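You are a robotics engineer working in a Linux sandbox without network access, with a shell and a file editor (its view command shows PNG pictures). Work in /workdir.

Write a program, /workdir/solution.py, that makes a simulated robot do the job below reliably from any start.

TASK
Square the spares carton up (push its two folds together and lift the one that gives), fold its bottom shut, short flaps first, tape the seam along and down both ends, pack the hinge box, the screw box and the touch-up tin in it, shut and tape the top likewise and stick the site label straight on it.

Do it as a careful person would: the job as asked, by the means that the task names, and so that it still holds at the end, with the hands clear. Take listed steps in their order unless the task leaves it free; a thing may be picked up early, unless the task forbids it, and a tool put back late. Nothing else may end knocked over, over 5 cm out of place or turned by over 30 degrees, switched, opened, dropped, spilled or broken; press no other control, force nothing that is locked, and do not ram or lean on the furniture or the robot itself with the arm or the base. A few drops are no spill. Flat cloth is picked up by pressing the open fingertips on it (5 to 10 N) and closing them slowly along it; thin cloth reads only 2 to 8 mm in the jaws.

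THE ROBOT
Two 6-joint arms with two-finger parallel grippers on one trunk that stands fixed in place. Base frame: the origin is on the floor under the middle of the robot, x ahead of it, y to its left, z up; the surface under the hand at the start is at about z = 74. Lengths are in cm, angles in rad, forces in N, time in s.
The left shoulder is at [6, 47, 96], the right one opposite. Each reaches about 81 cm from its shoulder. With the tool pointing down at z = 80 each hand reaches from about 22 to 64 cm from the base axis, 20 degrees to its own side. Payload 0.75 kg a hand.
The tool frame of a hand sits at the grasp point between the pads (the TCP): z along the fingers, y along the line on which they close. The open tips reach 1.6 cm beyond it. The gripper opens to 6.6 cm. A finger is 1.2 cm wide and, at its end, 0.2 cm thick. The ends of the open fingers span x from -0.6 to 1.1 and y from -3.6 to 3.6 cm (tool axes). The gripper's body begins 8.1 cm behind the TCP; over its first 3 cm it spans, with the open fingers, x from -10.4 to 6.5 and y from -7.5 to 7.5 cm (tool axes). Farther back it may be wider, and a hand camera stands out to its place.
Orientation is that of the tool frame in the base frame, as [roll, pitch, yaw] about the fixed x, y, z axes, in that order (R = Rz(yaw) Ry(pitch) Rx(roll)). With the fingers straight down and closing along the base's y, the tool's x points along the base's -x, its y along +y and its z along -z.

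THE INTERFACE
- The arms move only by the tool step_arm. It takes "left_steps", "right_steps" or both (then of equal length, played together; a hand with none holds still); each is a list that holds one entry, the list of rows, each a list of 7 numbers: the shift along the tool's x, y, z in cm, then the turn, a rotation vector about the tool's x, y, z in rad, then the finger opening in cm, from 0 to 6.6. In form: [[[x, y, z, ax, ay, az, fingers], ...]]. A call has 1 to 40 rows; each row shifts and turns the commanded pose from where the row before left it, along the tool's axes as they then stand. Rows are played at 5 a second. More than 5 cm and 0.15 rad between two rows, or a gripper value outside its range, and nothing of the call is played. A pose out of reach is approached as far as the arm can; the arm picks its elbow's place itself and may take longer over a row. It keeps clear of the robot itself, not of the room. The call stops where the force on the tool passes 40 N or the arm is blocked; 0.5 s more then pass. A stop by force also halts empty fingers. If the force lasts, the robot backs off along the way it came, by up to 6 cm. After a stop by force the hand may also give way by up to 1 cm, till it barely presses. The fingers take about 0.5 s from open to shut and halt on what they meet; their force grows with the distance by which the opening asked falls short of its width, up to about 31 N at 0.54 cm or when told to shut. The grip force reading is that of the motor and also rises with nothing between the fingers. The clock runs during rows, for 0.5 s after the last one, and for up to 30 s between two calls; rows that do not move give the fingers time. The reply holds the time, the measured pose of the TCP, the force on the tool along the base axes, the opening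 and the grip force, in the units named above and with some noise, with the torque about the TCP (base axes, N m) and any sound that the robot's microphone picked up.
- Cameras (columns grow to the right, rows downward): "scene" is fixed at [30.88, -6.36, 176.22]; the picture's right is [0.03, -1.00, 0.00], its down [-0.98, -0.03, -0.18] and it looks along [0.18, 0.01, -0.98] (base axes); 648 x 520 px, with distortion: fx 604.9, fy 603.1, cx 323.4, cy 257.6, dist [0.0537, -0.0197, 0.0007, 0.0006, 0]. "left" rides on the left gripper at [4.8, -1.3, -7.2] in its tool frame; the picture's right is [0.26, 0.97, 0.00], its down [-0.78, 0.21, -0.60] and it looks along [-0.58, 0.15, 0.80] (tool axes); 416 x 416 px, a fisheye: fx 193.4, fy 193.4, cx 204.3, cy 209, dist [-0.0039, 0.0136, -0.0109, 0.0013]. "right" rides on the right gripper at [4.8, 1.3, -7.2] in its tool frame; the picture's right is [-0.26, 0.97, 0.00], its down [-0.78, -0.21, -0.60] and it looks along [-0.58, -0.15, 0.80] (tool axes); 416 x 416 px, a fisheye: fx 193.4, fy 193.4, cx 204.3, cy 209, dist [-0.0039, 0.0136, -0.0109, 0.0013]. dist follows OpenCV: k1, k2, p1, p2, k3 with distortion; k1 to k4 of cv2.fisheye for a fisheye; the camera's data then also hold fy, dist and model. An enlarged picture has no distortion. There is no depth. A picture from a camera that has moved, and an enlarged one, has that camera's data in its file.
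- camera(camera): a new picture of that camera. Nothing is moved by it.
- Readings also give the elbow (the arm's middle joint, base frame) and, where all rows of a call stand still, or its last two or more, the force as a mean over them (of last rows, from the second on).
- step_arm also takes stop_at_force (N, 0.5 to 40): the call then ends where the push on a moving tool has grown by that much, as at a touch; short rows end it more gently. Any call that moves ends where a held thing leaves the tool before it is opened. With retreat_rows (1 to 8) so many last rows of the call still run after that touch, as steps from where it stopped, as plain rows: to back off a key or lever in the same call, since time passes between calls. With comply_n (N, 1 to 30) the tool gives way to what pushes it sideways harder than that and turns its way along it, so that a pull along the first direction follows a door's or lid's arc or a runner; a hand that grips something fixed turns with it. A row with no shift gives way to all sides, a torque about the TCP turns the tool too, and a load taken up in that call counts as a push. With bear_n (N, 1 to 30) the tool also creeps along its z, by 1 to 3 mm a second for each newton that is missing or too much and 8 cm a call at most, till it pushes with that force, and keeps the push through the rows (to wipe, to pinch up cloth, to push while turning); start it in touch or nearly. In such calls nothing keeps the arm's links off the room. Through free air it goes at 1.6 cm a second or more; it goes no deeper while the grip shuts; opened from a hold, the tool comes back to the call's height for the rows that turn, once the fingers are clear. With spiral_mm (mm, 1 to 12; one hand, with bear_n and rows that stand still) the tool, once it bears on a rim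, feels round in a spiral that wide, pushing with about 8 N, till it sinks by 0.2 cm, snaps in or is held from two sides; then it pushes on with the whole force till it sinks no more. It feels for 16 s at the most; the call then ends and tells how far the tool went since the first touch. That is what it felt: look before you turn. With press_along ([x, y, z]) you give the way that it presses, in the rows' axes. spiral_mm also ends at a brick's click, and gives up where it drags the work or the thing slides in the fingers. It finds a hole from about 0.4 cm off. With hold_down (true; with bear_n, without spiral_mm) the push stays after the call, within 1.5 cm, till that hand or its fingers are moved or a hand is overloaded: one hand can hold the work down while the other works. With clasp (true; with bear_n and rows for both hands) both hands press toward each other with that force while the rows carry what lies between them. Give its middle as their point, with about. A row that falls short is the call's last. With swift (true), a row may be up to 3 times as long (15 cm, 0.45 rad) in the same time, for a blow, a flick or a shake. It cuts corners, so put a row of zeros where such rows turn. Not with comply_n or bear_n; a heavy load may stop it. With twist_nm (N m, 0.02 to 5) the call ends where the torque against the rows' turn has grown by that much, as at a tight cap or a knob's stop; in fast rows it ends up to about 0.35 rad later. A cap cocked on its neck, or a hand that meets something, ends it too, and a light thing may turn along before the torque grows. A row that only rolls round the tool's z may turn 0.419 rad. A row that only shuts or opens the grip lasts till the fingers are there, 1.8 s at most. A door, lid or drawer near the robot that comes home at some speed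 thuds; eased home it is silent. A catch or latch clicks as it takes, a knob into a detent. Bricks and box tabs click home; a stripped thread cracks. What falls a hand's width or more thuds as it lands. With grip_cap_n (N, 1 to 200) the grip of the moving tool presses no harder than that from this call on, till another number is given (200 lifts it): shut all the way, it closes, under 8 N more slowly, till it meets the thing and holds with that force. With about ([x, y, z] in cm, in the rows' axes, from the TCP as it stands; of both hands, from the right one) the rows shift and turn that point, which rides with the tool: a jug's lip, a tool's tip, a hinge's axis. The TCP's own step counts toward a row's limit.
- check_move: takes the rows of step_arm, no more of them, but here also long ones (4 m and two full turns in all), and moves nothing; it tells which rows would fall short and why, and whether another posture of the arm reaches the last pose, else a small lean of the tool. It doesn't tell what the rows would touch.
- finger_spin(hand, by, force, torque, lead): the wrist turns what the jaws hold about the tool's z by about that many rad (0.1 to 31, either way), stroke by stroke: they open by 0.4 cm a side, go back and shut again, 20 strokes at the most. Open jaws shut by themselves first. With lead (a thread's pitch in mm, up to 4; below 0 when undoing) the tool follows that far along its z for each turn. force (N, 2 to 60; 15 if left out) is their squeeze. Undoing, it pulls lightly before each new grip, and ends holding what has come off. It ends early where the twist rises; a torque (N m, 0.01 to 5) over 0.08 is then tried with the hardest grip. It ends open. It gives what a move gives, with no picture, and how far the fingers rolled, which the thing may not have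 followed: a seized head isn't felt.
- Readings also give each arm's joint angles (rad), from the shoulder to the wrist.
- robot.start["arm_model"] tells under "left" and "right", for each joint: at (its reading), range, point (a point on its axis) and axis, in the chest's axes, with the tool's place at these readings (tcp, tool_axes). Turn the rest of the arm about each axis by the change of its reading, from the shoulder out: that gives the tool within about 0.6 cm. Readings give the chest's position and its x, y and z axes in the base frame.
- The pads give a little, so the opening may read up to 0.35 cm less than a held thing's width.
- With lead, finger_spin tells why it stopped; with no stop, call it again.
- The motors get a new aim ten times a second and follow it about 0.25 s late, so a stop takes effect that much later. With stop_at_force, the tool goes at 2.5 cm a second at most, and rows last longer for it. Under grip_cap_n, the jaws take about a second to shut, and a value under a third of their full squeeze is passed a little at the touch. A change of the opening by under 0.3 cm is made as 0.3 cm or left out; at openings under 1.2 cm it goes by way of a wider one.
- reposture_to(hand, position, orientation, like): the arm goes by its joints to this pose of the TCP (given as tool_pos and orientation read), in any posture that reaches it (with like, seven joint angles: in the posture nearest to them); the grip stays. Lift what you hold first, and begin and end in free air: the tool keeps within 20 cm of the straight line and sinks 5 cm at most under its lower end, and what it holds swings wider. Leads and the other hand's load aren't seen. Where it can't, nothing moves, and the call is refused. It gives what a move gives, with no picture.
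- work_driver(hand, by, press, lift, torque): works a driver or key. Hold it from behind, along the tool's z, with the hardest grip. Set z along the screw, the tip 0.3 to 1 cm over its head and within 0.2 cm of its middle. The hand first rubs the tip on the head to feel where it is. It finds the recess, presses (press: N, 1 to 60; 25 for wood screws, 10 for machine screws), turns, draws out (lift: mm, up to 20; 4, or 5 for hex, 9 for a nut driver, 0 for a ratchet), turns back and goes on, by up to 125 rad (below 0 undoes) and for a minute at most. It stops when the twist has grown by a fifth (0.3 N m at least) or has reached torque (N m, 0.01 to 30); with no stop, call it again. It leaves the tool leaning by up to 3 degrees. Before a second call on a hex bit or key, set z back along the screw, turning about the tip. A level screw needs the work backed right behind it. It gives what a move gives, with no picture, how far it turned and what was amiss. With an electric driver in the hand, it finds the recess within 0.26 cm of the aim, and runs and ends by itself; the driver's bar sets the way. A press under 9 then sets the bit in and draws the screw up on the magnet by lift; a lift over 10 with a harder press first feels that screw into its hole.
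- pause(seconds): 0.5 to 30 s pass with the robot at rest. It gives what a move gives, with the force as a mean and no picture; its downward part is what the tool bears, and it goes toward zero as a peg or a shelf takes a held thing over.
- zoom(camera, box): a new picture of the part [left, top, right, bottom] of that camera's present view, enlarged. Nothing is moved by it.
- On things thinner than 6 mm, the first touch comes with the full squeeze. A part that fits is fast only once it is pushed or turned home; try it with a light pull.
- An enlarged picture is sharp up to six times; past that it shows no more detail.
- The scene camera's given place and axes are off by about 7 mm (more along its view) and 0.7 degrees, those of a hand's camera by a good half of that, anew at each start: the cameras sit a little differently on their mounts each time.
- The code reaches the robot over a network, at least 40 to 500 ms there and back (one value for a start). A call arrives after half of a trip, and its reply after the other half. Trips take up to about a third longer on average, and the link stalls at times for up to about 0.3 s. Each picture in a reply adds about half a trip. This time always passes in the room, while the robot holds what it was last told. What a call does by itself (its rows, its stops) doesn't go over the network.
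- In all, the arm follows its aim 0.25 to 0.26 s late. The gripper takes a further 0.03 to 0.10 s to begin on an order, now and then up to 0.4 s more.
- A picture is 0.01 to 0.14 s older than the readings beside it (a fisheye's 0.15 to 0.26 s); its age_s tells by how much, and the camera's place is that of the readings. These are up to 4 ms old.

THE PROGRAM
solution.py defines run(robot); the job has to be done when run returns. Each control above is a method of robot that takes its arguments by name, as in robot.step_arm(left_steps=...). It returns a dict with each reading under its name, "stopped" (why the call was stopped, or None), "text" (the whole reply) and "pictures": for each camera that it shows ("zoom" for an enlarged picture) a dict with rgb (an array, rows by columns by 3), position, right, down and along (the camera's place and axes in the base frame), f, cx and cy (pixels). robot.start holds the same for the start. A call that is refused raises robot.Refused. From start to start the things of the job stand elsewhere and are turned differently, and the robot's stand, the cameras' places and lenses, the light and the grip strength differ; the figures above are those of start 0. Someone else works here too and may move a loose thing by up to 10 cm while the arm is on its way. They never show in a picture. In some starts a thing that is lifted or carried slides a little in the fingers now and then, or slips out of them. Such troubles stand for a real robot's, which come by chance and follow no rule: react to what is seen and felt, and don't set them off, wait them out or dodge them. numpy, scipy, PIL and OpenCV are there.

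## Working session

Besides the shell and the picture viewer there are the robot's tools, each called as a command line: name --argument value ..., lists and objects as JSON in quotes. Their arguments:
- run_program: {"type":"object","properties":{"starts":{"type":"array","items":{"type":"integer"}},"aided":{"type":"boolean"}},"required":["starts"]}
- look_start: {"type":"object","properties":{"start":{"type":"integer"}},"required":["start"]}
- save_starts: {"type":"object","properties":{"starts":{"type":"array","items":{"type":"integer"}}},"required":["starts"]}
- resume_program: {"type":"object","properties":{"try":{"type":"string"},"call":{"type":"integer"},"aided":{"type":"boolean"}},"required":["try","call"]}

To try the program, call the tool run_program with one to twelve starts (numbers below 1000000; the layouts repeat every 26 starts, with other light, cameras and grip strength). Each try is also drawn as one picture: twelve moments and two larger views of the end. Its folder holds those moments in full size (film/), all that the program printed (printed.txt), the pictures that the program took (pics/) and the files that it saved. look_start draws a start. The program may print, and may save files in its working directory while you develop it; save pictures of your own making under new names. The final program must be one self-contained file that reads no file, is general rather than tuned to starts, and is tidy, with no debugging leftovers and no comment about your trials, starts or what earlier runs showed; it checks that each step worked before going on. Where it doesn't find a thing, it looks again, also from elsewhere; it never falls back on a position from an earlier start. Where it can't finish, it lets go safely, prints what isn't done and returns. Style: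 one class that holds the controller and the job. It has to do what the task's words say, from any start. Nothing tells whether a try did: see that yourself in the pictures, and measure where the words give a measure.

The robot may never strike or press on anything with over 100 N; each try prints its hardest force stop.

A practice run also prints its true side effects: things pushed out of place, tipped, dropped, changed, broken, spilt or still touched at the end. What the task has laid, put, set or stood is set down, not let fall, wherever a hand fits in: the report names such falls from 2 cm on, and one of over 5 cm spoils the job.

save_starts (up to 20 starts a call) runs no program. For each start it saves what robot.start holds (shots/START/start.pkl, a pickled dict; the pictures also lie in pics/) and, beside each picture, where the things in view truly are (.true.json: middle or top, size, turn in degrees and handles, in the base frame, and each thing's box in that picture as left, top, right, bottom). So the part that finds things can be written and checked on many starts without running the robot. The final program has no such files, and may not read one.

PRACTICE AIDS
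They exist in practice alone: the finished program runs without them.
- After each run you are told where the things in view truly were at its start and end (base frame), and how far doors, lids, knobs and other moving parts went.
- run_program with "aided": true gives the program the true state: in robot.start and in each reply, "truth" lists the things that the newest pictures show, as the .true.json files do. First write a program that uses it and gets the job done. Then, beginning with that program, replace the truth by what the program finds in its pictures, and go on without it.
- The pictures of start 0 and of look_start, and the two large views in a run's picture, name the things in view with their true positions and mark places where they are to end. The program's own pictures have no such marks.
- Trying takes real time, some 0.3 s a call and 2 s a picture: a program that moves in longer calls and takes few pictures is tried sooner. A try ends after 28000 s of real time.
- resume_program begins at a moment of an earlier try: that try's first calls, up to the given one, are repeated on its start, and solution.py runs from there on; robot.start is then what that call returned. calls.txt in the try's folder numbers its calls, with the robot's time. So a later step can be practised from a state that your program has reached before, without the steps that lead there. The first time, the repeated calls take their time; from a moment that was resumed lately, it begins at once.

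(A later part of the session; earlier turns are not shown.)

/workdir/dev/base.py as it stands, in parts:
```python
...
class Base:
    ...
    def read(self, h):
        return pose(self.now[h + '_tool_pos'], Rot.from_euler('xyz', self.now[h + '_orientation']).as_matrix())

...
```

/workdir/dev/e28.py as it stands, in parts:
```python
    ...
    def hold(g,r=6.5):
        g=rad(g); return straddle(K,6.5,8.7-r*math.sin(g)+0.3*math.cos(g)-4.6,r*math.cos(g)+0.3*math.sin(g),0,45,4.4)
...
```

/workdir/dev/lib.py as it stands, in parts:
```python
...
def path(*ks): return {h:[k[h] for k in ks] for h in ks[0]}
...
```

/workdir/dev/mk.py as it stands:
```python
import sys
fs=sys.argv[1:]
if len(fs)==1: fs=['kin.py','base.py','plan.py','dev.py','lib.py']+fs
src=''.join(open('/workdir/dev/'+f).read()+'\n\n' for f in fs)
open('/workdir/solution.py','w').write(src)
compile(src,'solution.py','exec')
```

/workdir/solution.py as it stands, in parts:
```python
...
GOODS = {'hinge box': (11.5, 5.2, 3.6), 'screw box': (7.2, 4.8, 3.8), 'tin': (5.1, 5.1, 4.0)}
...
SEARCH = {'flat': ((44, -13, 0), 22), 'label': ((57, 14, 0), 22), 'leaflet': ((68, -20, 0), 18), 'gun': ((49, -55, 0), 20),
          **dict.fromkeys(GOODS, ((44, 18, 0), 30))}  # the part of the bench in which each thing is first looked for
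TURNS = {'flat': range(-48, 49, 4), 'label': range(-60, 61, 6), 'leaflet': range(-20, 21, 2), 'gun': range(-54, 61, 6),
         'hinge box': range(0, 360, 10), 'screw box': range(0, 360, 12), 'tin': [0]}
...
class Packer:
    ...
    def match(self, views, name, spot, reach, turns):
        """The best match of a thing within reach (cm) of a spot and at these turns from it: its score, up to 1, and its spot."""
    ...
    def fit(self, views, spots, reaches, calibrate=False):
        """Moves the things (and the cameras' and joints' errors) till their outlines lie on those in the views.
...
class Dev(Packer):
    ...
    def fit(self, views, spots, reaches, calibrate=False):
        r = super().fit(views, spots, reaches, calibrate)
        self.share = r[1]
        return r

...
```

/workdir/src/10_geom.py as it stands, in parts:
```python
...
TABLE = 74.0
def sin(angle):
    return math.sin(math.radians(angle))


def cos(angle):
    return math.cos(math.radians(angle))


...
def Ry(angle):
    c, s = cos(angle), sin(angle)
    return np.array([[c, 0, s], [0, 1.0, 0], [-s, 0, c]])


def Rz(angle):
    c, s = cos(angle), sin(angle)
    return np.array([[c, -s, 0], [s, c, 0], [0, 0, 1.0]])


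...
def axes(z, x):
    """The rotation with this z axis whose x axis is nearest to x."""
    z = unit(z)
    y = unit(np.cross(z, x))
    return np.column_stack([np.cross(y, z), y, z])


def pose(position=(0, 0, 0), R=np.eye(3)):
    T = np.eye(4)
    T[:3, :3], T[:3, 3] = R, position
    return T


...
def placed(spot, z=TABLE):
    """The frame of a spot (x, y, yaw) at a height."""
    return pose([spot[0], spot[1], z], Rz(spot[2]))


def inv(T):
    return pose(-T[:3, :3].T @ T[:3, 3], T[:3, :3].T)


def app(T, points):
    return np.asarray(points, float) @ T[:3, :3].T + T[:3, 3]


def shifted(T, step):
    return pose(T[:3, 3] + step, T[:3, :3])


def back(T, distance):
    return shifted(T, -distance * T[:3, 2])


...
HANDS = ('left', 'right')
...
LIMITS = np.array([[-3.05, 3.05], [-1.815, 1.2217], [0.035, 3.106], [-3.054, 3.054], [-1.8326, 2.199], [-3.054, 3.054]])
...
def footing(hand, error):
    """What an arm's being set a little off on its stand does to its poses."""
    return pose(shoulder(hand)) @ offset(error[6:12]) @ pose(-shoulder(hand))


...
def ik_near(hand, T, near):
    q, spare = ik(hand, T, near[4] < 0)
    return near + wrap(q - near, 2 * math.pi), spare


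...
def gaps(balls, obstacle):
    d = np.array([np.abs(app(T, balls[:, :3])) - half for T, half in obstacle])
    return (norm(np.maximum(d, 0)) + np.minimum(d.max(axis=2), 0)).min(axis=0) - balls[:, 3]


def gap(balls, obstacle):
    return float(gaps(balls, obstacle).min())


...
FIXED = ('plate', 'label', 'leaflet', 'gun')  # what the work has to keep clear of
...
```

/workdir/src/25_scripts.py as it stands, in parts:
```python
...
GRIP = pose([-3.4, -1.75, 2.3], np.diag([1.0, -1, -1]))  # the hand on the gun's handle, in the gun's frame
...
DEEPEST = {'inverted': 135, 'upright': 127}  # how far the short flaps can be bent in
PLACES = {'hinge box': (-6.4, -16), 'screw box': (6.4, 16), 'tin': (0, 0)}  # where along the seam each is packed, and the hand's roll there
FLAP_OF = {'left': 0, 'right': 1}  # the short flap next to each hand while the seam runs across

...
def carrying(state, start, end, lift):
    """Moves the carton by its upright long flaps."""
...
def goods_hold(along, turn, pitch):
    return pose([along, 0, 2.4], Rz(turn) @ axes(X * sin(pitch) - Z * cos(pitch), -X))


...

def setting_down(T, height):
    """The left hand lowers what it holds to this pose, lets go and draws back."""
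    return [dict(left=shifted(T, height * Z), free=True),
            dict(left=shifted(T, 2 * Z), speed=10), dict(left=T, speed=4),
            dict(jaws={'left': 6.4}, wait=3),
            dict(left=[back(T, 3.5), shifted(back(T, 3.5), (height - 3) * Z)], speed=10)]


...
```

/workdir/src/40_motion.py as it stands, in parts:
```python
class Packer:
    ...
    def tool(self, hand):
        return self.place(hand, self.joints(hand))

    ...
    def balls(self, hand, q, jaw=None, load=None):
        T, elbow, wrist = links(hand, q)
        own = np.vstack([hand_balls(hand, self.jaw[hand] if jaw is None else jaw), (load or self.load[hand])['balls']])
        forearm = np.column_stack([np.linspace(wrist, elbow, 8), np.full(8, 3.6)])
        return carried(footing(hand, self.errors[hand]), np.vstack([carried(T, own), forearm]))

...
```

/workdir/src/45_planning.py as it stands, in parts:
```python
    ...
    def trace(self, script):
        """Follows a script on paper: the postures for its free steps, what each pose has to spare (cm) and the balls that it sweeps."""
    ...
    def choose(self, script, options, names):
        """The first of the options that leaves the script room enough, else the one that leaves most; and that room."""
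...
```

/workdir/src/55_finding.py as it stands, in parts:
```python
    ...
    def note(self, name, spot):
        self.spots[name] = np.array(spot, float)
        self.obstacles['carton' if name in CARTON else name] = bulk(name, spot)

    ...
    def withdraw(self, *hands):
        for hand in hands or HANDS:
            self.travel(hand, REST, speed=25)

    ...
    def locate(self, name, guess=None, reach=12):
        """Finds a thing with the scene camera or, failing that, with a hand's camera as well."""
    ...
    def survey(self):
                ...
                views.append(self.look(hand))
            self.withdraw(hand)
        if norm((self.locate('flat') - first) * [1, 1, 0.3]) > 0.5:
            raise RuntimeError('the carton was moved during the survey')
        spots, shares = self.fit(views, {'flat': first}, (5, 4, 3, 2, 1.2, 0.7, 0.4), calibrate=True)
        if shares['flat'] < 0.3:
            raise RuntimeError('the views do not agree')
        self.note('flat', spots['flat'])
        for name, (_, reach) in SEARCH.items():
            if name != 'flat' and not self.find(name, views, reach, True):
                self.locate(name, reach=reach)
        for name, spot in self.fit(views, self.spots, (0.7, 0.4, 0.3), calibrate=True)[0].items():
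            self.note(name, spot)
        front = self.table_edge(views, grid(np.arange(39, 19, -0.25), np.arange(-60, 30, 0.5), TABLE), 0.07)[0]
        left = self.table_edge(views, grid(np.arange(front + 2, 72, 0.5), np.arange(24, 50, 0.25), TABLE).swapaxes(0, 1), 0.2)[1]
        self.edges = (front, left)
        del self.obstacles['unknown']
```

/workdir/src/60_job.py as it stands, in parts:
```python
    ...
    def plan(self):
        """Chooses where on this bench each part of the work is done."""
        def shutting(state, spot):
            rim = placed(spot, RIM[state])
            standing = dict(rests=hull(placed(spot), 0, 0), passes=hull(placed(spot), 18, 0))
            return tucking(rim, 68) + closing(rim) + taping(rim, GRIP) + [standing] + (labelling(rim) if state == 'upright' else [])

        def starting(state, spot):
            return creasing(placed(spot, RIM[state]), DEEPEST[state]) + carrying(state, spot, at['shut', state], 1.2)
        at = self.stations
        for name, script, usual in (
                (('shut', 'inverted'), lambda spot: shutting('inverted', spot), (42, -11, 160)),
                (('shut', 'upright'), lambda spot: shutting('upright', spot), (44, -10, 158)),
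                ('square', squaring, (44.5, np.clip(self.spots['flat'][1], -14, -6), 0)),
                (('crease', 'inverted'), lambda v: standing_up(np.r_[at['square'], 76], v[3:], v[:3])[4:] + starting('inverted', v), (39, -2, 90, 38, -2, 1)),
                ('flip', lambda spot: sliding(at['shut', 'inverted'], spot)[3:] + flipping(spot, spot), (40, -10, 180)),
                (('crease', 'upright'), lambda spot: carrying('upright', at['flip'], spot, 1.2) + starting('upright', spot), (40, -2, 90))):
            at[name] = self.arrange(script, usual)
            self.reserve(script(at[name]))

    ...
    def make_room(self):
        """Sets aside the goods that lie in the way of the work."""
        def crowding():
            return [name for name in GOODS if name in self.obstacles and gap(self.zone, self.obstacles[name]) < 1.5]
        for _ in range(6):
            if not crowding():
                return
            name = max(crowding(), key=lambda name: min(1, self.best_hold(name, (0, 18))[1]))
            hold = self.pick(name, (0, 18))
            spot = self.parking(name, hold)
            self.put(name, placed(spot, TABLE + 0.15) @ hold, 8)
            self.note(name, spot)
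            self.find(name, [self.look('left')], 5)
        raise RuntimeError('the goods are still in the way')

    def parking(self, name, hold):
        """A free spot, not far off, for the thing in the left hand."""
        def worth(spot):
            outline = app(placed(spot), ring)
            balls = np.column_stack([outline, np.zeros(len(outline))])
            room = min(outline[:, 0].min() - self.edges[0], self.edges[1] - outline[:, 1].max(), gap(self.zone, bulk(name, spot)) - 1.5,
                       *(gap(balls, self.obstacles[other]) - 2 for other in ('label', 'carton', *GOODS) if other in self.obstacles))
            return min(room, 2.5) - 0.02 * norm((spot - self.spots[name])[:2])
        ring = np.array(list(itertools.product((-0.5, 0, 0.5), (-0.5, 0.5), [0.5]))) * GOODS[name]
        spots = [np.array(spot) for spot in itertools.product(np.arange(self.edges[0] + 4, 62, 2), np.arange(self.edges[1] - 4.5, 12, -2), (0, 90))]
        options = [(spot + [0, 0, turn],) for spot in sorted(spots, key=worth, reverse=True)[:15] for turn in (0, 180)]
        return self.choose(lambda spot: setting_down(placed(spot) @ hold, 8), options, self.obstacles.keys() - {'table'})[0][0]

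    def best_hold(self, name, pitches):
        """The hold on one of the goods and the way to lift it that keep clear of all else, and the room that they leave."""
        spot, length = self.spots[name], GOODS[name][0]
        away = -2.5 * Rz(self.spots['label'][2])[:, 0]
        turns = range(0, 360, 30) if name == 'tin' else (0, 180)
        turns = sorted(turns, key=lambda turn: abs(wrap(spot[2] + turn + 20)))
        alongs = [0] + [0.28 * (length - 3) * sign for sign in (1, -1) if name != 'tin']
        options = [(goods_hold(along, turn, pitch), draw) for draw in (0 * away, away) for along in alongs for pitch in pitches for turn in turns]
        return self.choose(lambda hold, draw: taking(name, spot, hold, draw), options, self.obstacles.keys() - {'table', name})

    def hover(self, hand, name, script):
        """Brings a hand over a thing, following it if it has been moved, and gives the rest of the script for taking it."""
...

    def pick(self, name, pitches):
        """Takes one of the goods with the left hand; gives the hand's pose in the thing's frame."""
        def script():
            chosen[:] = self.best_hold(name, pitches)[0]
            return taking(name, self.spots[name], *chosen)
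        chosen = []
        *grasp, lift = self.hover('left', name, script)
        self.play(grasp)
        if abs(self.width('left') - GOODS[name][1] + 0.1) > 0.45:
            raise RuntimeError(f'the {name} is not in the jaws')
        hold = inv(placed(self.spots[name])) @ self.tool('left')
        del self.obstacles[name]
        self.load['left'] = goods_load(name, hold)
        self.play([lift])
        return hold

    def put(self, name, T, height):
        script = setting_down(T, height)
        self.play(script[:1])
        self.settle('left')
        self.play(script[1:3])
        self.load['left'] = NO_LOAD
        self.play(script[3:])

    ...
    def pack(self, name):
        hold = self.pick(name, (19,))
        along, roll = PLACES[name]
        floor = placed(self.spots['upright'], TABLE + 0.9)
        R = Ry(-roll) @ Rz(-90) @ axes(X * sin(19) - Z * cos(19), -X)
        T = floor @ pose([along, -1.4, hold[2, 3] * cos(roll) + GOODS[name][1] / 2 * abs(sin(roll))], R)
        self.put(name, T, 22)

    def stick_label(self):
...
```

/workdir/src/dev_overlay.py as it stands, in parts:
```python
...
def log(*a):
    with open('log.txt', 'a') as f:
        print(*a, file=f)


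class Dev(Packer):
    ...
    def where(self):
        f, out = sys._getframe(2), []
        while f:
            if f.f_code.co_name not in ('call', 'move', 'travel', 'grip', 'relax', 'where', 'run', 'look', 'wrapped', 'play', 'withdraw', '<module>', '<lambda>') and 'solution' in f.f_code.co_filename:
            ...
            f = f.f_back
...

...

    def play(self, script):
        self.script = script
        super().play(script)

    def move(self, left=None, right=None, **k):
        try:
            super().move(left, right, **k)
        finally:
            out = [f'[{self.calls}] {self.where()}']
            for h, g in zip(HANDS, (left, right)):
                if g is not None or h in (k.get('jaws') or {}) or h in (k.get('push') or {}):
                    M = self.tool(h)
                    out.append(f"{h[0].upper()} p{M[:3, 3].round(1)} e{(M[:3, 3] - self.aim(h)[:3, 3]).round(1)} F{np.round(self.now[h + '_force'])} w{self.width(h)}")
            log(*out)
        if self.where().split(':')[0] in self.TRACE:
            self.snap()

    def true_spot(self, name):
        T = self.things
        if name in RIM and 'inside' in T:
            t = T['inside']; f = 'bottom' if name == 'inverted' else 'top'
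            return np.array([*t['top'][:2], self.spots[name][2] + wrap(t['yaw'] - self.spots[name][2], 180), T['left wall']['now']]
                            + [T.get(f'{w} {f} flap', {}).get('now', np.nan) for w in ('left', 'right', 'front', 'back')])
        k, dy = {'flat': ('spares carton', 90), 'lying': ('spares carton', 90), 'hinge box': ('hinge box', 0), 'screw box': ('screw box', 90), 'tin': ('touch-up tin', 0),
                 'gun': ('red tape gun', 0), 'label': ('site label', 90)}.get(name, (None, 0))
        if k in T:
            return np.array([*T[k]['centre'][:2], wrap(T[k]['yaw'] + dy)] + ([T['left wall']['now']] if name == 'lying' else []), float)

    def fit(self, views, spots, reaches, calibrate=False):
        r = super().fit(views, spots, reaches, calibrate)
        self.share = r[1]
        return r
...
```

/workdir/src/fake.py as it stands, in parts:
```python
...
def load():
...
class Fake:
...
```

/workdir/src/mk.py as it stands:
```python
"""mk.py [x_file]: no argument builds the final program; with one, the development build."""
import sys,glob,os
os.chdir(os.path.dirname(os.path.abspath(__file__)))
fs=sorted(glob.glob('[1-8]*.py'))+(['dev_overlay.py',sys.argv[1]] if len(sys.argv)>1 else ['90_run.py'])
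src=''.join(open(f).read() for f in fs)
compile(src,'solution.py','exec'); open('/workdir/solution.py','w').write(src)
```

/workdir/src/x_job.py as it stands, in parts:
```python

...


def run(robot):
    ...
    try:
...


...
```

```bash
cd /workdir/src; python3 - <<'E'
s=open('55_finding.py').read()
s=s.replace('''        for name, (_, reach) in SEARCH.items():
            if name != 'flat' and not self.find(name, views, reach, True):
                self.locate(name, reach=reach)
        for name, spot in self.fit(views, self.spots, (0.7, 0.4, 0.3), calibrate=True)[0].items():
            self.note(name, spot)
''','''        for name in ('label', 'gun', *GOODS):
            if not self.find(name, views, SEARCH[name][1], True):
                self.locate(name, reach=SEARCH[name][1])
        things = {name: self.spots[name] for name in ('flat', 'label', 'gun', *GOODS)}
        for name, spot in self.fit(views, things, (0.7, 0.4, 0.3), calibrate=True)[0].items():
            self.note(name, spot)
        self.note('leaflet', self.match(views, 'leaflet', self.spots['leaflet'], SEARCH['leaflet'][1], TURNS['leaflet'])[1])
''')
open('55_finding.py','w').write(s)
E
cat > dry.py <<'E'
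"""Whole job on a stand-in robot with perception stubbed: python3 dry.py LAYOUTS (uses ../solution.py dev build)."""
import sys,os,pickle,time,traceback,numpy as np
sys.path.insert(0,'/workdir/src'); import fake
LAY=pickle.load(open('/workdir/layouts.pkl','rb'))
src=compile(open('/workdir/solution.py').read(),'solution.py','exec')
for i in map(int,sys.argv[1:]):
    os.makedirs(f'/tmp/dry/{i}',exist_ok=True); os.chdir(f'/tmp/dry/{i}')
    if os.path.exists('log.txt'): os.remove('log.txt')
    G={'__name__':'solution'}; exec(src,G); Dev=G['Dev']
    class Dry(Dev):
        def survey(s):
            sp,(f,l)=LAY[i]
            if f>35 and i not in (12,13): f=20.7 if i in (16,19) else 24.5
            if i==1: l=48
            s.edges=(min(f,35),l)
            for n,v in sp.items(): s.note(n,v)
            s.withdraw()
        def look(s,c): return None
        def find(s,n,*a,**k): s.note(n,s.spots[n]); return True
        def call(s,name,**k):
            r=Dev.call(s,name,**k); s.heard+='rip snap'; return r
        def width(s,h):
            if s.jaw[h]>0: return s.jaw[h]
            f=sys._getframe(1)
            if f.f_code.co_name=='pick': return G['GOODS'][f.f_locals['name']][1]
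            return 2.2 if f.f_code.co_name=='take_gun' else 0.25
    if os.path.exists('/workdir/src/dry_extra.py'): exec(open('/workdir/src/dry_extra.py').read())
    G['Dev']=Dry; G['STATE'],G['FIRST'],G['LAST']=None,0,99
    f=fake.Fake(G,pickle.load(open(f'/workdir/shots/{i}/start.pkl','rb'))); t=time.time()
    G['run'](f)
    bad=[l.strip()[:230] for l in open('log.txt') if l.startswith(('FAILED','TROUBLE'))]
    print(i,round(f.t),'s cpu',round(time.time()-t),*bad,flush=True)
E
python3 mk.py x_job.py; export OMP_NUM_THREADS=1; (timeout 500 python3 dry.py 0 1 2 3 4 5 6 >/tmp/o1 2>&1 & timeout 500 python3 dry.py 13 14 15 16 17 18 19 > /tmp/o2 2>&1; wait); cat /tmp/o1 /tmp/o2 | cut -c1-300
```

```text
0 435 s cpu 6 FAILED RuntimeError('the work is out of reach') [('stage_', 1669), ('pack', 1562), ('put', 1449), ('play', 1630), ('play', 1124)]
1 413 s cpu 7 FAILED RuntimeError('the work is out of reach') [('stage_', 1669), ('pack', 1562), ('put', 1449), ('play', 1630), ('play', 1124)]
2 9 s cpu 4 FAILED RuntimeError('the left hand cannot reach [56. 10. 76.]') [('stage_', 1669), ('make_room', 1388), ('pick', 1438), ('play', 1630), ('play', 1131), ('move', 1634), ('move', 927), ('rows', 898), ('posture', 884)]
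3 213 s cpu 4 FAILED RuntimeError('the work is out of reach') [('stage_', 1669), ('tape', 1540), ('take_gun', 1520), ('hover', 1422), ('play', 1630), ('play', 1124)]
4 418 s cpu 5 FAILED RuntimeError('the work is out of reach') [('stage_', 1669), ('pack', 1562), ('put', 1449), ('play', 1630), ('play', 1124)]
5 450 s cpu 7 FAILED RuntimeError('the work is out of reach') [('stage_', 1669), ('pack', 1562), ('put', 1449), ('play', 1630), ('play', 1124)]
6 424 s cpu 5 FAILED RuntimeError('the work is out of reach') [('stage_', 1669), ('pack', 1562), ('put', 1449), ('play', 1630), ('play', 1124)]
13 87 s cpu 12 FAILED RuntimeError('the work is out of reach') [('stage_', 1669), ('stand_up', 1490), ('play', 1630), ('play', 1124)]
14 417 s cpu 7 FAILED RuntimeError('the work is out of reach') [('stage_', 1669), ('pack', 1562), ('put', 1449), ('play', 1630), ('play', 1124)]
15 439 s cpu 6 FAILED RuntimeError('the work is out of reach') [('stage_', 1669), ('pack', 1562), ('put', 1449), ('play', 1630), ('play', 1124)]
16 424 s cpu 6 FAILED RuntimeError('the work is out of reach') [('stage_', 1669), ('pack', 1562), ('put', 1449), ('play', 1630), ('play', 1124)]
17 419 s cpu 4 FAILED RuntimeError('the work is out of reach') [('stage_', 1669), ('pack', 1562), ('put', 1449), ('play', 1630), ('play', 1124)]
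18 425 s cpu 5 FAILED RuntimeError('the work is out of reach') [('stage_', 1669), ('pack', 1562), ('put', 1449), ('play', 1630), ('play', 1124)]
19 448 s cpu 14 FAILED RuntimeError('the work is out of reach') [('stage_', 1669), ('pack', 1562), ('put', 1449), ('play', 1630), ('play', 1124)]
```

```bash
cd /workdir/src; python3 - <<'E'
s=open('25_scripts.py').read()
s=s.replace('''    return pose([along, 0, 2.4], Rz(turn) @ axes(X * sin(pitch) - Z * cos(pitch), -X))
''','''    return pose(R=Rz(turn)) @ pose([along, 0, 2.4], axes(X * sin(pitch) - Z * cos(pitch), -X))
''')
s=s.replace('''def setting_down(T, height):
    """The left hand lowers what it holds to this pose, lets go and draws back."""
    return [dict(left=shifted(T, height * Z), free=True),
            dict(left=shifted(T, 2 * Z), speed=10), dict(left=T, speed=4),
            dict(jaws={'left': 6.4}, wait=3),
            dict(left=[back(T, 3.5), shifted(back(T, 3.5), (height - 3) * Z)], speed=10)]
''','''def setting_down(way, width):
    """The left hand lowers what it holds through these poses, lets go and goes back the same way."""
    return [dict(left=way[0], free=True), dict(left=way[1:-1], speed=10), dict(left=way[-1], speed=4),
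            dict(jaws={'left': width + 1.1}, wait=3),
            dict(left=[back(way[-1], 3), *way[-3::-1]], speed=10)]


def parking(name, spot, hold):
    return setting_down([placed(spot, TABLE + up) @ hold for up in (8, 5, 2, 0.15)], GOODS[name][1])


def packing(name, spot, height=2.4):
    """Lowers one of the goods, held at this height over its bottom, between the upright flaps."""
    def hand(share, up):
        along, roll = np.multiply(PLACES[name], share)
        place = [along, -1.4, up + height * cos(roll) + GOODS[name][1] / 2 * abs(sin(roll))]
        return placed(spot, TABLE + 1) @ pose(place, Ry(-roll) @ Rz(-90) @ axes(X * sin(PITCH) - Z * cos(PITCH), -X))
    return setting_down([hand(0, 20), hand(0.3, 12), hand(0.9, 6), hand(1, 2), hand(1, 0)], GOODS[name][1])
''')
s=s.replace('''PLACES = {'hinge box': (-6.4, -16), 'screw box': (6.4, 16), 'tin': (0, 0)}  # where along the seam each is packed, and the hand's roll there
''','''PLACES = {'hinge box': (-6.7, -17), 'screw box': (6.7, 17), 'tin': (0, 0)}  # where along the seam each is packed, and the hand's roll there
PITCH = 19  # the lean at which the hand's cameras fit between the long flaps
''')
open('25_scripts.py','w').write(s)

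s=open('60_job.py').read()
s=s.replace('''lambda spot: carrying('upright', at['flip'], spot, 1.2) + starting('upright', spot), (40, -2, 90))):''','''lambda spot: carrying('upright', at['flip'], spot, 1.2) + filling(spot) + starting('upright', spot), (40, -2, 90))):''')
s=s.replace('''        at = self.stations
''','''
        def filling(spot):
            return packing('hinge box', spot)[:3] + packing('screw box', spot)[:3]
        at = self.stations
''')
s=s.replace('''            spot = self.parking(name, hold)
            self.put(name, placed(spot, TABLE + 0.15) @ hold, 8)
''','''            spot = self.free_spot(name, hold)
            self.put(parking(name, spot, hold))
''')
s=s.replace("def parking(self, name, hold):","def free_spot(self, name, hold):")
s=s.replace("lambda spot: setting_down(placed(spot) @ hold, 8), options","lambda spot: parking(name, spot, hold), options")
s=s.replace('''    def put(self, name, T, height):
        script = setting_down(T, height)
''','''    def put(self, script):
''')
s=s.replace('''        hold = self.pick(name, (19,))
        along, roll = PLACES[name]
        floor = placed(self.spots['upright'], TABLE + 0.9)
        R = Ry(-roll) @ Rz(-90) @ axes(X * sin(19) - Z * cos(19), -X)
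        T = floor @ pose([along, -1.4, hold[2, 3] * cos(roll) + GOODS[name][1] / 2 * abs(sin(roll))], R)
        self.put(name, T, 22)
''','''        hold = self.pick(name, True)
        self.put(packing(name, self.spots['upright'], hold[2, 3]))
''')
s=s.replace("self.best_hold(name, (0, 18))","self.best_hold(name, False)").replace("self.pick(name, (0, 18))","self.pick(name, False)")
s=s.replace("def best_hold(self, name, pitches):","def best_hold(self, name, to_pack):").replace("def pick(self, name, pitches):","def pick(self, name, to_pack):").replace("self.best_hold(name, pitches)[0]","self.best_hold(name, to_pack)[0]")
s=s.replace('''        alongs = [0] + [0.28 * (length - 3) * sign for sign in (1, -1) if name != 'tin']
''','''        alongs = np.array((0.5, 0.1, 1) if to_pack else (0, 1, -1)) * 0.35 * (length - 5)
        pitches = [PITCH] if to_pack else [0, PITCH, 35]
''')
s=s.replace('''        def script():
            T = placed(self.spots['gun']) @ GRIP
            return [dict(right=shifted(T, 10 * Z), jaws={'right': 5.5}, free=True), dict(right=[shifted(T, 5 * Z), T], speed=8),
                    dict(jaws={'right': 0}, wait=3, grip_cap_n=200)]
        self.play(self.hover('right', 'gun', script))
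        if not 1.6 < self.width('right') < 2.6:
            raise RuntimeError('the gun is not in the jaws')
        self.grip_on_gun = inv(placed(self.spots['gun'])) @ self.tool('right')
''','''        def gripping(turn):
            T = placed(self.spots['gun']) @ GRIP @ pose(R=Rz(turn))
            return [dict(right=shifted(T, 10 * Z), jaws={'right': 5.5}, free=True), dict(right=[shifted(T, 5 * Z), T], speed=8),
                    dict(jaws={'right': 0}, wait=3, grip_cap_n=200)]
        turns = [(turn,) for turn in sorted(range(-15, 16, 3), key=abs)]
        self.play(self.hover('right', 'gun', lambda: gripping(*self.choose(gripping, turns, ['plate'])[0])))
        if not 1.6 < self.width('right') < 2.6:
            raise RuntimeError('the gun is not in the jaws')
        self.grip_on_gun = pose(app(inv(placed(self.spots['gun'])), self.tool('right')[:3, 3]), GRIP[:3, :3])
        taken = self.tool('right') @ inv(self.grip_on_gun)
        self.spots['gun'] = np.r_[taken[:2, 3], math.degrees(math.atan2(taken[1, 0], taken[0, 0]))]
''')
open('60_job.py','w').write(s)

s=open('dev_overlay.py').read()
s=s.replace('''    def play(self, script):
        self.script = script
        super().play(script)
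''','''    def play(self, script):
        self.script = script
        w = self.why(script)
        if w: log('  tight', self.where(), w)
        super().play(script)

    def why(b, script, lim=0.6):
        out = {}
        def put(k, v):
            if v < lim: out[k] = min(out.get(k, 9), round(float(v), 1))
        post, _, _ = b.trace(script)
        for h in HANDS:
            q = None; jaw = b.jaw[h]; load = b.load[h]
            for n, st in enumerate(script):
                jaw = st.get('jaws', {}).get(h, jaw); ps = st.get(h, [])
                for T in [ps] if isinstance(ps, np.ndarray) else ps:
                    load = st.get('load', load); T = inv(footing(h, b.errors[h])) @ T
                    if st.get('free') or q is None:
                        q = post[n] if st.get('free') else b.q[h]; sg = np.sign(q[4])
                    q, r = ik_near(h, T, q); put(f'{h[0]}{n}reach', r + .3); m = q - b.errors[h][:6]; d = np.minimum(m - LIMITS[:, 0], LIMITS[:, 1] - m)
                    put(f'{h[0]}{n}j{d.argmin()+1}', 25 * d.min()); put(f'{h[0]}{n}sing', sg * 20 * q[4] - 3)
                    B = b.balls(h, q, jaw, load)
                    for o in FIXED:
                        if o in b.obstacles: g = gaps(B, b.obstacles[o]); put(f'{h[0]}{n}{o}#{g.argmin()}', g.min() + lim)
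        for n, st in enumerate(script):
            if 'passes' in st:
                for o in (*FIXED, *GOODS):
                    if o in b.obstacles: put(f'c{n}{o}', gap(np.column_stack([st['passes'], 0 * st['passes'][:, 0]]), b.obstacles[o]) + lim)
            if 'rests' in st: put(f'rest{n}', st['rests'][:, 0].min() - b.edges[0] + 3.5 + lim)
        return ' '.join(f'{k}={v if k[-1] in "hg" or k[-2] == "j" else round(v - lim, 1)}' for k, v in out.items())
''')
open('dev_overlay.py','w').write(s)
s=open('dry.py').read()
s=s.replace("if l.startswith(('FAILED','TROUBLE'))]","if l.startswith(('FAILED','TROUBLE','  tight'))]").replace("*bad,flush","*['\\n    '+x for x in bad],flush")
open('dry.py','w').write(s)
E
cat > dryall.sh <<'E'
#!/bin/bash
cd /workdir/src; export OMP_NUM_THREADS=1; a=(); b=(); n=0
for i in ${@:-$(seq 0 25)}; do ((n++%2)) && b+=($i) || a+=($i); done
timeout 560 python3 dry.py ${a[@]} >/tmp/o1 2>&1 & timeout 560 python3 dry.py ${b[@]} >/tmp/o2 2>&1; wait; cat /tmp/o1 /tmp/o2 | cut -c1-${W:-220}
E
chmod +x dryall.sh; python3 mk.py x_job.py; ./dryall.sh
```

```text
0 739 s cpu 6 
    tight stick_label:1584 l1label#5=-1.1
2 712 s cpu 8 
    tight stand_up:1506 r2plate#18=-0.2 
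    tight stick_label:1584 l1label#5=-1.1
4 723 s cpu 5 
    tight bring_flat:1488 r2gun#8=-1.2 
    tight stick_label:1584 l1label#5=-1.1
6 728 s cpu 6 
    tight stick_label:1584 l1label#5=-1.2
8 702 s cpu 10 
    tight bring_flat:1488 c4leaflet=-0.4 
    tight stand_up:1506 r2plate#18=-1.9 r4plate#17=-2.1 
    tight stick_label:1584 l1label#5=-1.1
10 728 s cpu 7 
    tight pick:1455 l0label#4=-0.4 
    tight square_up:1497 l9label#10=-0.1 c12label=-0.5 
    tight stand_up:1506 r2plate#18=-0.2 
    tight stick_label:1584 l1label#5=-1.2
12 95 s cpu 9 
    tight stand_up:1506 l8j5=0.0 r2j6=0.5 r4j6=0.5 r8j5=0.1 rest6=-1.0 
    FAILED RuntimeError('the work is out of reach') [('stage_', 1711), ('stand_up', 1506), ('play', 1647), ('play', 1137)]
14 723 s cpu 7 
    tight square_up:1497 c12label=0.0 
    tight stick_label:1584 l1label#5=-1.2
16 735 s cpu 7 
    tight bring_flat:1488 l0plate#8=-0.9 l2plate#17=-3.7 l4plate#17=-2.8 c4plate=-4.8 
    tight square_up:1497 r3gun#15=-0.4 c12label=0.0 
    tight stick_label:1584 l1label#5=-1.1
18 742 s cpu 6 
    tight stick_label:1584 l1label#5=-1.1
20 735 s cpu 7 
    tight pick:1455 l0label#4=-0.2 
    tight stick_label:1584 l1label#5=-1.1
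22 719 s cpu 7 
    tight bring_flat:1488 r2gun#9=0.0 
    tight square_up:1497 c12label=0.0 
    tight stick_label:1584 l1label#5=-1.1
24 86 s cpu 8 
    tight stand_up:1506 l8j5=0.4 r8j5=0.5 rest6=-0.3 
    FAILED RuntimeError('the work is out of reach') [('stage_', 1711), ('stand_up', 1506), ('play', 1647), ('play', 1137)]
1 716 s cpu 7 
    tight square_up:1497 c12label=0.0 
    tight stick_label:1584 l1label#5=-1.1
3 694 s cpu 5 
    tight stick_label:1584 l1label#5=-1.1
5 750 s cpu 7 
    tight stick_label:1584 l1label#5=-1.1
7 748 s cpu 7 
    tight square_up:1497 c12label=0.0 
    tight stick_label:1584 l1label#5=-1.2
9 90 s cpu 10 
    tight bring_flat:1488 c2plate=-1.0 c2gun=-1.2 
    tight bring_flat:1488 c2plate=-1.0 c2gun=-1.2 
    tight bring_flat:1488 c2plate=-1.0 c2gun=-1.2 
    tight bring_flat:1488 c2plate=-1.0 c2gun=-1.2 
    tight bring_flat:1488 c2plate=-1.0 c2gun=-1.2 
    tight bring_flat:1488 c2plate=-1.0 c2gun=-1.2 
    FAILED RuntimeError('the flat carton does not follow the hands') [('stage_', 1711), ('square_up', 1494), ('bring_flat', 1491)]
11 761 s cpu 6 
    tight stick_label:1584 l1label#5=-1.1
13 87 s cpu 8 
    tight bring_flat:1488 r2gun#9=-1.1 r4gun#9=-0.6 c4gun=-1.2 
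    tight stand_up:1506 l8j5=0.2 r8j5=0.0 rest6=-1.1 
    FAILED RuntimeError('the work is out of reach') [('stage_', 1711), ('stand_up', 1506), ('play', 1647), ('play', 1137)]
15 743 s cpu 6 
    tight bring_flat:1488 r2gun#8=-1.3 r4gun#8=-0.5 
    tight stick_label:1584 l1label#5=-1.1
17 731 s cpu 6 
    tight stick_label:1584 l1label#5=-1.1
19 757 s cpu 13 
    tight bring_flat:1488 c4plate=-3.4 
    tight square_up:1497 l11label#15=-0.4 
    tight stand_up:1506 l2plate#18=-0.3 r2plate#17=-1.9 r4plate#17=-2.1 
    tight stick_label:1584 l1label#5=-1.2
21 734 s cpu 10 
    tight stand_up:1506 r2plate#18=-0.8 r4plate#17=-0.3 
    tight stick_label:1584 l1label#5=-1.2
23 37 s cpu 8 
    tight hover:1439 l0reach=-2.0 l0j2=-0.0 
    FAILED RuntimeError('the work is out of reach') [('stage_', 1711), ('make_room', 1404), ('pick', 1454), ('hover', 1439), ('play', 1647), ('play', 1137)]
25 755 s cpu 8 
    tight stick_label:1584 l1label#5=-1.1
```

run_program --starts '[26,29,43]' --aided true

```text
start 26: the program ran to its end; ended at 219 s after 104 calls; force stops 0; side effects: site carton right is still touched; site carton left is still touched; picture: runs/061_start26/film.png
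truly, at the start (base frame, cm): spares carton middle [50.0, -11.5, 74.2], turned -90.0 degrees; hinge box middle [45.9, 22.0, 75.8], turned -91.0 degrees; spares carton inside top [45.5, -11.5, 82.8], turned -90.0 degrees; screw box middle [46.3, 9.3, 75.9], turned -115.0 degrees; touch-up tin middle [33.6, 8.6, 76.0], turned -113.0 degrees; site label middle [60.5, 13.0, 81.5], turned -90.0 degrees; spares carton back bottom flap middle [40.6, -28.5, 75.2], turned to 0.0 degrees (shut 90.0, open 0.0); spares carton back wall middle [50.0, -28.5, 75.2], turned to 178.0 degrees (shut 90.0, open 0.0); spares carton front bottom flap middle [40.6, -11.5, 74.2], turned to 0.0 degrees (shut 90.0, open 0.0); spares carton left bottom flap middle [41.0, -8.0, 74.9], turned to 0.0 degrees (shut 90.0, open 0.0); spares carton left wall middle [50.0, -8.0, 74.9], turned to 2.0 degrees (shut 90.0, open 0.0); spares carton back top flap middle [59.4, -28.5, 75.2], turned to 0.0 degrees (shut 90.0, open 0.0); spares carton front top flap middle [59.4, -11.5, 74.2], turned to 0.0 degrees (shut 90.0, open 0.0); spares carton left top flap middle [59.0, -8.0, 74.9], turned to 0.0 degrees (shut 90.0, open 0.0); label feeder middle [63.1, 13.0, 77.7], turned -90.0 degrees; red tape gun middle [50.9, -53.3, 76.9], turned 5.0 degrees
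truly, at the end (base frame, cm): hinge box middle [46.6, 26.4, 75.8], turned 0.0 degrees; spares carton inside top [43.2, -13.0, 82.9], turned -96.0 degrees; screw box middle [60.2, 26.4, 75.9], turned -90.0 degrees; touch-up tin middle [36.7, 36.4, 76.0], turned -113.0 degrees; site label middle [60.5, 13.0, 81.5], turned -90.0 degrees; spares carton left wall middle [48.0, -10.0, 74.9], turned to 2.0 degrees (shut 90.0, open 0.0); spares carton right wall middle [45.5, -33.9, 74.6], turned to 2.0 degrees (shut 90.0, open 0.0); spares carton right bottom flap middle [36.5, -33.0, 74.7], turned to -0.0 degrees (shut 90.0, open 0.0); spares carton left bottom flap middle [39.0, -9.1, 74.9], turned to 0.0 degrees (shut 90.0, open 0.0); spares carton back wall middle [45.8, -30.4, 75.3], turned to 178.0 degrees (shut 90.0, open 0.0); red tape gun middle [50.9, -53.3, 76.9], turned 5.0 degrees; spares carton left top flap middle [56.9, -11.0, 74.9], turned to 0.0 degrees (shut 90.0, open 0.0); spares carton right top flap middle [54.4, -34.9, 74.6], turned to -0.0 degrees (shut 90.0, open 0.0); spares carton back bottom flap middle [36.5, -29.4, 75.3], turned to 0.0 degrees (shut 90.0, open 0.0); spares carton front bottom flap middle [38.3, -12.6, 74.2], turned to 0.0 degrees (shut 90.0, open 0.0); spares carton front top flap middle [56.9, -14.5, 74.2], turned to 0.0 degrees (shut 90.0, open 0.0)
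truly, parts that move: spares carton back bottom flap turns from 90 (shut) to 0 (open) degrees: 0 at the start, 0 to 0 on the way, 0 at the end; spares carton back wall turns from 90 (shut) to 0 (open) degrees: 178 at the start, 178 to 178 on the way, 178 at the end; spares carton front bottom flap turns from 90 (shut) to 0 (open) degrees: 0 at the start, 0 to 0 on the way, 0 at the end; spares carton left bottom flap turns from 90 (shut) to 0 (open) degrees: 0 at the start, 0 to 0 on the way, 0 at the end; spares carton left wall turns from 90 (shut) to 0 (open) degrees: 2 at the start, 2 to 2 on the way, 2 at the end; spares carton back top flap turns from 90 (shut) to 0 (open) degrees: 0 at the start, 0 to 0 on the way, 0 at the end; spares carton front top flap turns from 90 (shut) to 0 (open) degrees: 0 at the start, 0 to 0 on the way, 0 at the end; spares carton left top flap turns from 90 (shut) to 0 (open) degrees: 0 at the start, 0 to 0 on the way, 0 at the end

start 29: the program ran to its end; ended at 143 s after 66 calls; force stops 1, the hardest at 40 N; side effects: none; picture: runs/061_start29/film.png
truly, at the start (base frame, cm): spares carton middle [42.2, -6.6, 74.2], turned -102.0 degrees; hinge box middle [42.3, 26.4, 75.8], turned -65.0 degrees; spares carton inside top [37.9, -5.7, 82.8], turned -102.0 degrees; screw box middle [38.9, 41.5, 75.9], turned 171.0 degrees; touch-up tin middle [30.3, 20.3, 76.0], turned 22.0 degrees; site label middle [56.5, 17.7, 81.5], turned -104.0 degrees; spares carton left bottom flap middle [34.2, -1.3, 74.9], turned to 0.0 degrees (shut 90.0, open 0.0); spares carton front bottom flap middle [33.1, -4.7, 74.2], turned to 0.0 degrees (shut 90.0, open 0.0); spares carton left wall middle [43.0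, -3.2, 74.9], turned to 2.0 degrees (shut 90.0, open 0.0); spares carton left top flap middle [51.8, -5.0, 74.9], turned to 0.0 degrees (shut 90.0, open 0.0); spares carton back bottom flap middle [29.6, -21.3, 75.2], turned to 0.0 degrees (shut 90.0, open 0.0); spares carton front top flap middle [51.4, -8.5, 74.2], turned to 0.0 degrees (shut 90.0, open 0.0); spares carton back wall middle [38.8, -23.2, 75.2], turned to 178.0 degrees (shut 90.0, open 0.0); label feeder middle [59.0, 17.1, 77.7], turned -104.0 degrees; spares carton right bottom flap middle [29.2, -24.8, 74.5], turned to -0.0 degrees (shut 90.0, open 0.0); spares carton right wall middle [38.0, -26.7, 74.5], turned to 2.0 degrees (shut 90.0, open 0.0)
truly, at the end (base frame, cm): spares carton middle [42.2, -6.6, 74.2], turned -102.0 degrees; hinge box middle [43.6, 30.6, 75.8], turned -1.0 degrees; spares carton inside top [37.9, -5.7, 82.8], turned -102.0 degrees; screw box middle [38.9, 41.5, 75.9], turned 171.0 degrees; touch-up tin middle [30.3, 20.3, 76.0], turned 22.0 degrees; site label middle [56.5, 17.7, 81.5], turned -104.0 degrees; spares carton right wall middle [38.0, -26.7, 74.5], turned to 2.0 degrees (shut 90.0, open 0.0); spares carton left wall middle [43.0, -3.2, 74.9], turned to 2.0 degrees (shut 90.0, open 0.0); spares carton right bottom flap middle [29.2, -24.8, 74.5], turned to -0.0 degrees (shut 90.0, open 0.0); spares carton left bottom flap middle [34.2, -1.3, 74.9], turned to 0.0 degrees (shut 90.0, open 0.0); spares carton back wall middle [38.8, -23.2, 75.2], turned to 178.0 degrees (shut 90.0, open 0.0); spares carton left top flap middle [51.8, -5.0, 74.9], turned to 0.0 degrees (shut 90.0, open 0.0); spares carton right top flap middle [46.8, -28.5, 74.5], turned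 to -0.0 degrees (shut 90.0, open 0.0); spares carton back bottom flap middle [29.6, -21.3, 75.2], turned to 0.0 degrees (shut 90.0, open 0.0); spares carton front bottom flap middle [33.1, -4.7, 74.2], turned to 0.0 degrees (shut 90.0, open 0.0); label feeder middle [59.0, 17.1, 77.7], turned -104.0 degrees
truly, parts that move: spares carton left bottom flap turns from 90 (shut) to 0 (open) degrees: 0 at the start, 0 to 0 on the way, 0 at the end; spares carton front bottom flap turns from 90 (shut) to 0 (open) degrees: 0 at the start, 0 to 0 on the way, 0 at the end; spares carton left wall turns from 90 (shut) to 0 (open) degrees: 2 at the start, 2 to 2 on the way, 2 at the end; spares carton left top flap turns from 90 (shut) to 0 (open) degrees: 0 at the start, 0 to 0 on the way, 0 at the end; spares carton back bottom flap turns from 90 (shut) to 0 (open) degrees: 0 at the start, 0 to 0 on the way, 0 at the end; spares carton front top flap turns from 90 (shut) to 0 (open) degrees: 0 at the start, 0 to 0 on the way, 0 at the end; spares carton back wall turns from 90 (shut) to 0 (open) degrees: 178 at the start, 178 to 178 on the way, 178 at the end; spares carton right bottom flap turns from 90 (shut) to 0 (open) degrees: -0 at the start, -0 to -0 on the way, -0 at the end

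start 43: the program ran to its end; ended at 183 s after 83 calls; force stops 0; side effects: site carton is still touched; site carton right is still touched; site carton left is still touched; picture: runs/061_start43/film.png
truly, at the start (base frame, cm): hinge box middle [43.3, 11.3, 75.8], turned 74.0 degrees; spares carton inside top [40.0, -12.2, 82.8], turned -94.0 degrees; screw box middle [32.2, 7.8, 75.9], turned -57.0 degrees; touch-up tin middle [45.8, 25.7, 76.0], turned -175.0 degrees; site label middle [60.0, 12.0, 81.5], turned -99.0 degrees; spares carton left bottom flap middle [35.7, -8.4, 74.9], turned to 0.0 degrees (shut 90.0, open 0.0); spares carton front bottom flap middle [35.1, -11.9, 74.2], turned to 0.0 degrees (shut 90.0, open 0.0); spares carton left wall middle [44.6, -8.9, 74.9], turned to 2.0 degrees (shut 90.0, open 0.0); spares carton back bottom flap middle [34.0, -28.8, 75.2], turned to 0.0 degrees (shut 90.0, open 0.0); spares carton back wall middle [43.4, -29.4, 75.2], turned to 178.0 degrees (shut 90.0, open 0.0); spares carton left top flap middle [53.6, -9.5, 74.9], turned to 0.0 degrees (shut 90.0, open 0.0); spares carton front top flap middle [53.8, -13.0, 74.2], turned to 0.0 degrees (shut 90.0, open 0.0); spares carton back top flap middle [52.8, -30.0, 75.2], turned to 0.0 degrees (shut 90.0, open 0.0); label feeder middle [62.5, 11.6, 77.7], turned -99.0 degrees
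truly, at the end (base frame, cm): hinge box middle [30.7, 24.3, 75.8], turned 90.0 degrees; spares carton inside top [40.2, -11.8, 82.9], turned -95.0 degrees; screw box middle [41.0, 36.3, 75.9], turned -90.0 degrees; touch-up tin middle [53.4, 23.0, 76.0], turned -175.0 degrees; site label middle [60.0, 12.0, 81.5], turned -99.0 degrees; spares carton left wall middle [45.0, -8.7, 74.9], turned to 2.0 degrees (shut 90.0, open 0.0); spares carton right wall middle [42.9, -32.6, 74.5], turned to 2.0 degrees (shut 90.0, open 0.0); spares carton left bottom flap middle [36.0, -7.9, 74.9], turned to 0.0 degrees (shut 90.0, open 0.0); spares carton right bottom flap middle [34.0, -31.8, 74.5], turned to -0.0 degrees (shut 90.0, open 0.0); spares carton back wall middle [43.2, -29.1, 75.1], turned to 178.0 degrees (shut 90.0, open 0.0); spares carton left top flap middle [53.9, -9.5, 74.9], turned to 0.0 degrees (shut 90.0, open 0.0); spares carton right top flap middle [51.9, -33.4, 74.5], turned to -0.0 degrees (shut 90.0, open 0.0); spares carton front bottom flap middle [35.3, -11.4, 74.2], turned to 0.0 degrees (shut 90.0, open 0.0); spares carton back bottom flap middle [33.9, -28.3, 75.1], turned to 0.0 degrees (shut 90.0, open 0.0); red tape gun middle [42.8, -58.4, 76.9], turned 5.0 degrees; spares carton front top flap middle [54.0, -13.0, 74.2], turned to 0.0 degrees (shut 90.0, open 0.0)
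truly, parts that move: spares carton left bottom flap turns from 90 (shut) to 0 (open) degrees: 0 at the start, 0 to 0 on the way, 0 at the end; spares carton front bottom flap turns from 90 (shut) to 0 (open) degrees: 0 at the start, 0 to 0 on the way, 0 at the end; spares carton left wall turns from 90 (shut) to 0 (open) degrees: 2 at the start, 2 to 2 on the way, 2 at the end; spares carton back bottom flap turns from 90 (shut) to 0 (open) degrees: 0 at the start, 0 to 0 on the way, 0 at the end; spares carton back wall turns from 90 (shut) to 0 (open) degrees: 178 at the start, 178 to 178 on the way, 178 at the end; spares carton left top flap turns from 90 (shut) to 0 (open) degrees: 0 at the start, 0 to 0 on the way, 0 at the end; spares carton front top flap turns from 90 (shut) to 0 (open) degrees: 0 at the start, 0 to 0 on the way, 0 at the end; spares carton back top flap turns from 90 (shut) to 0 (open) degrees: 0 at the start, 0 to 0 on the way, 0 at the end
```

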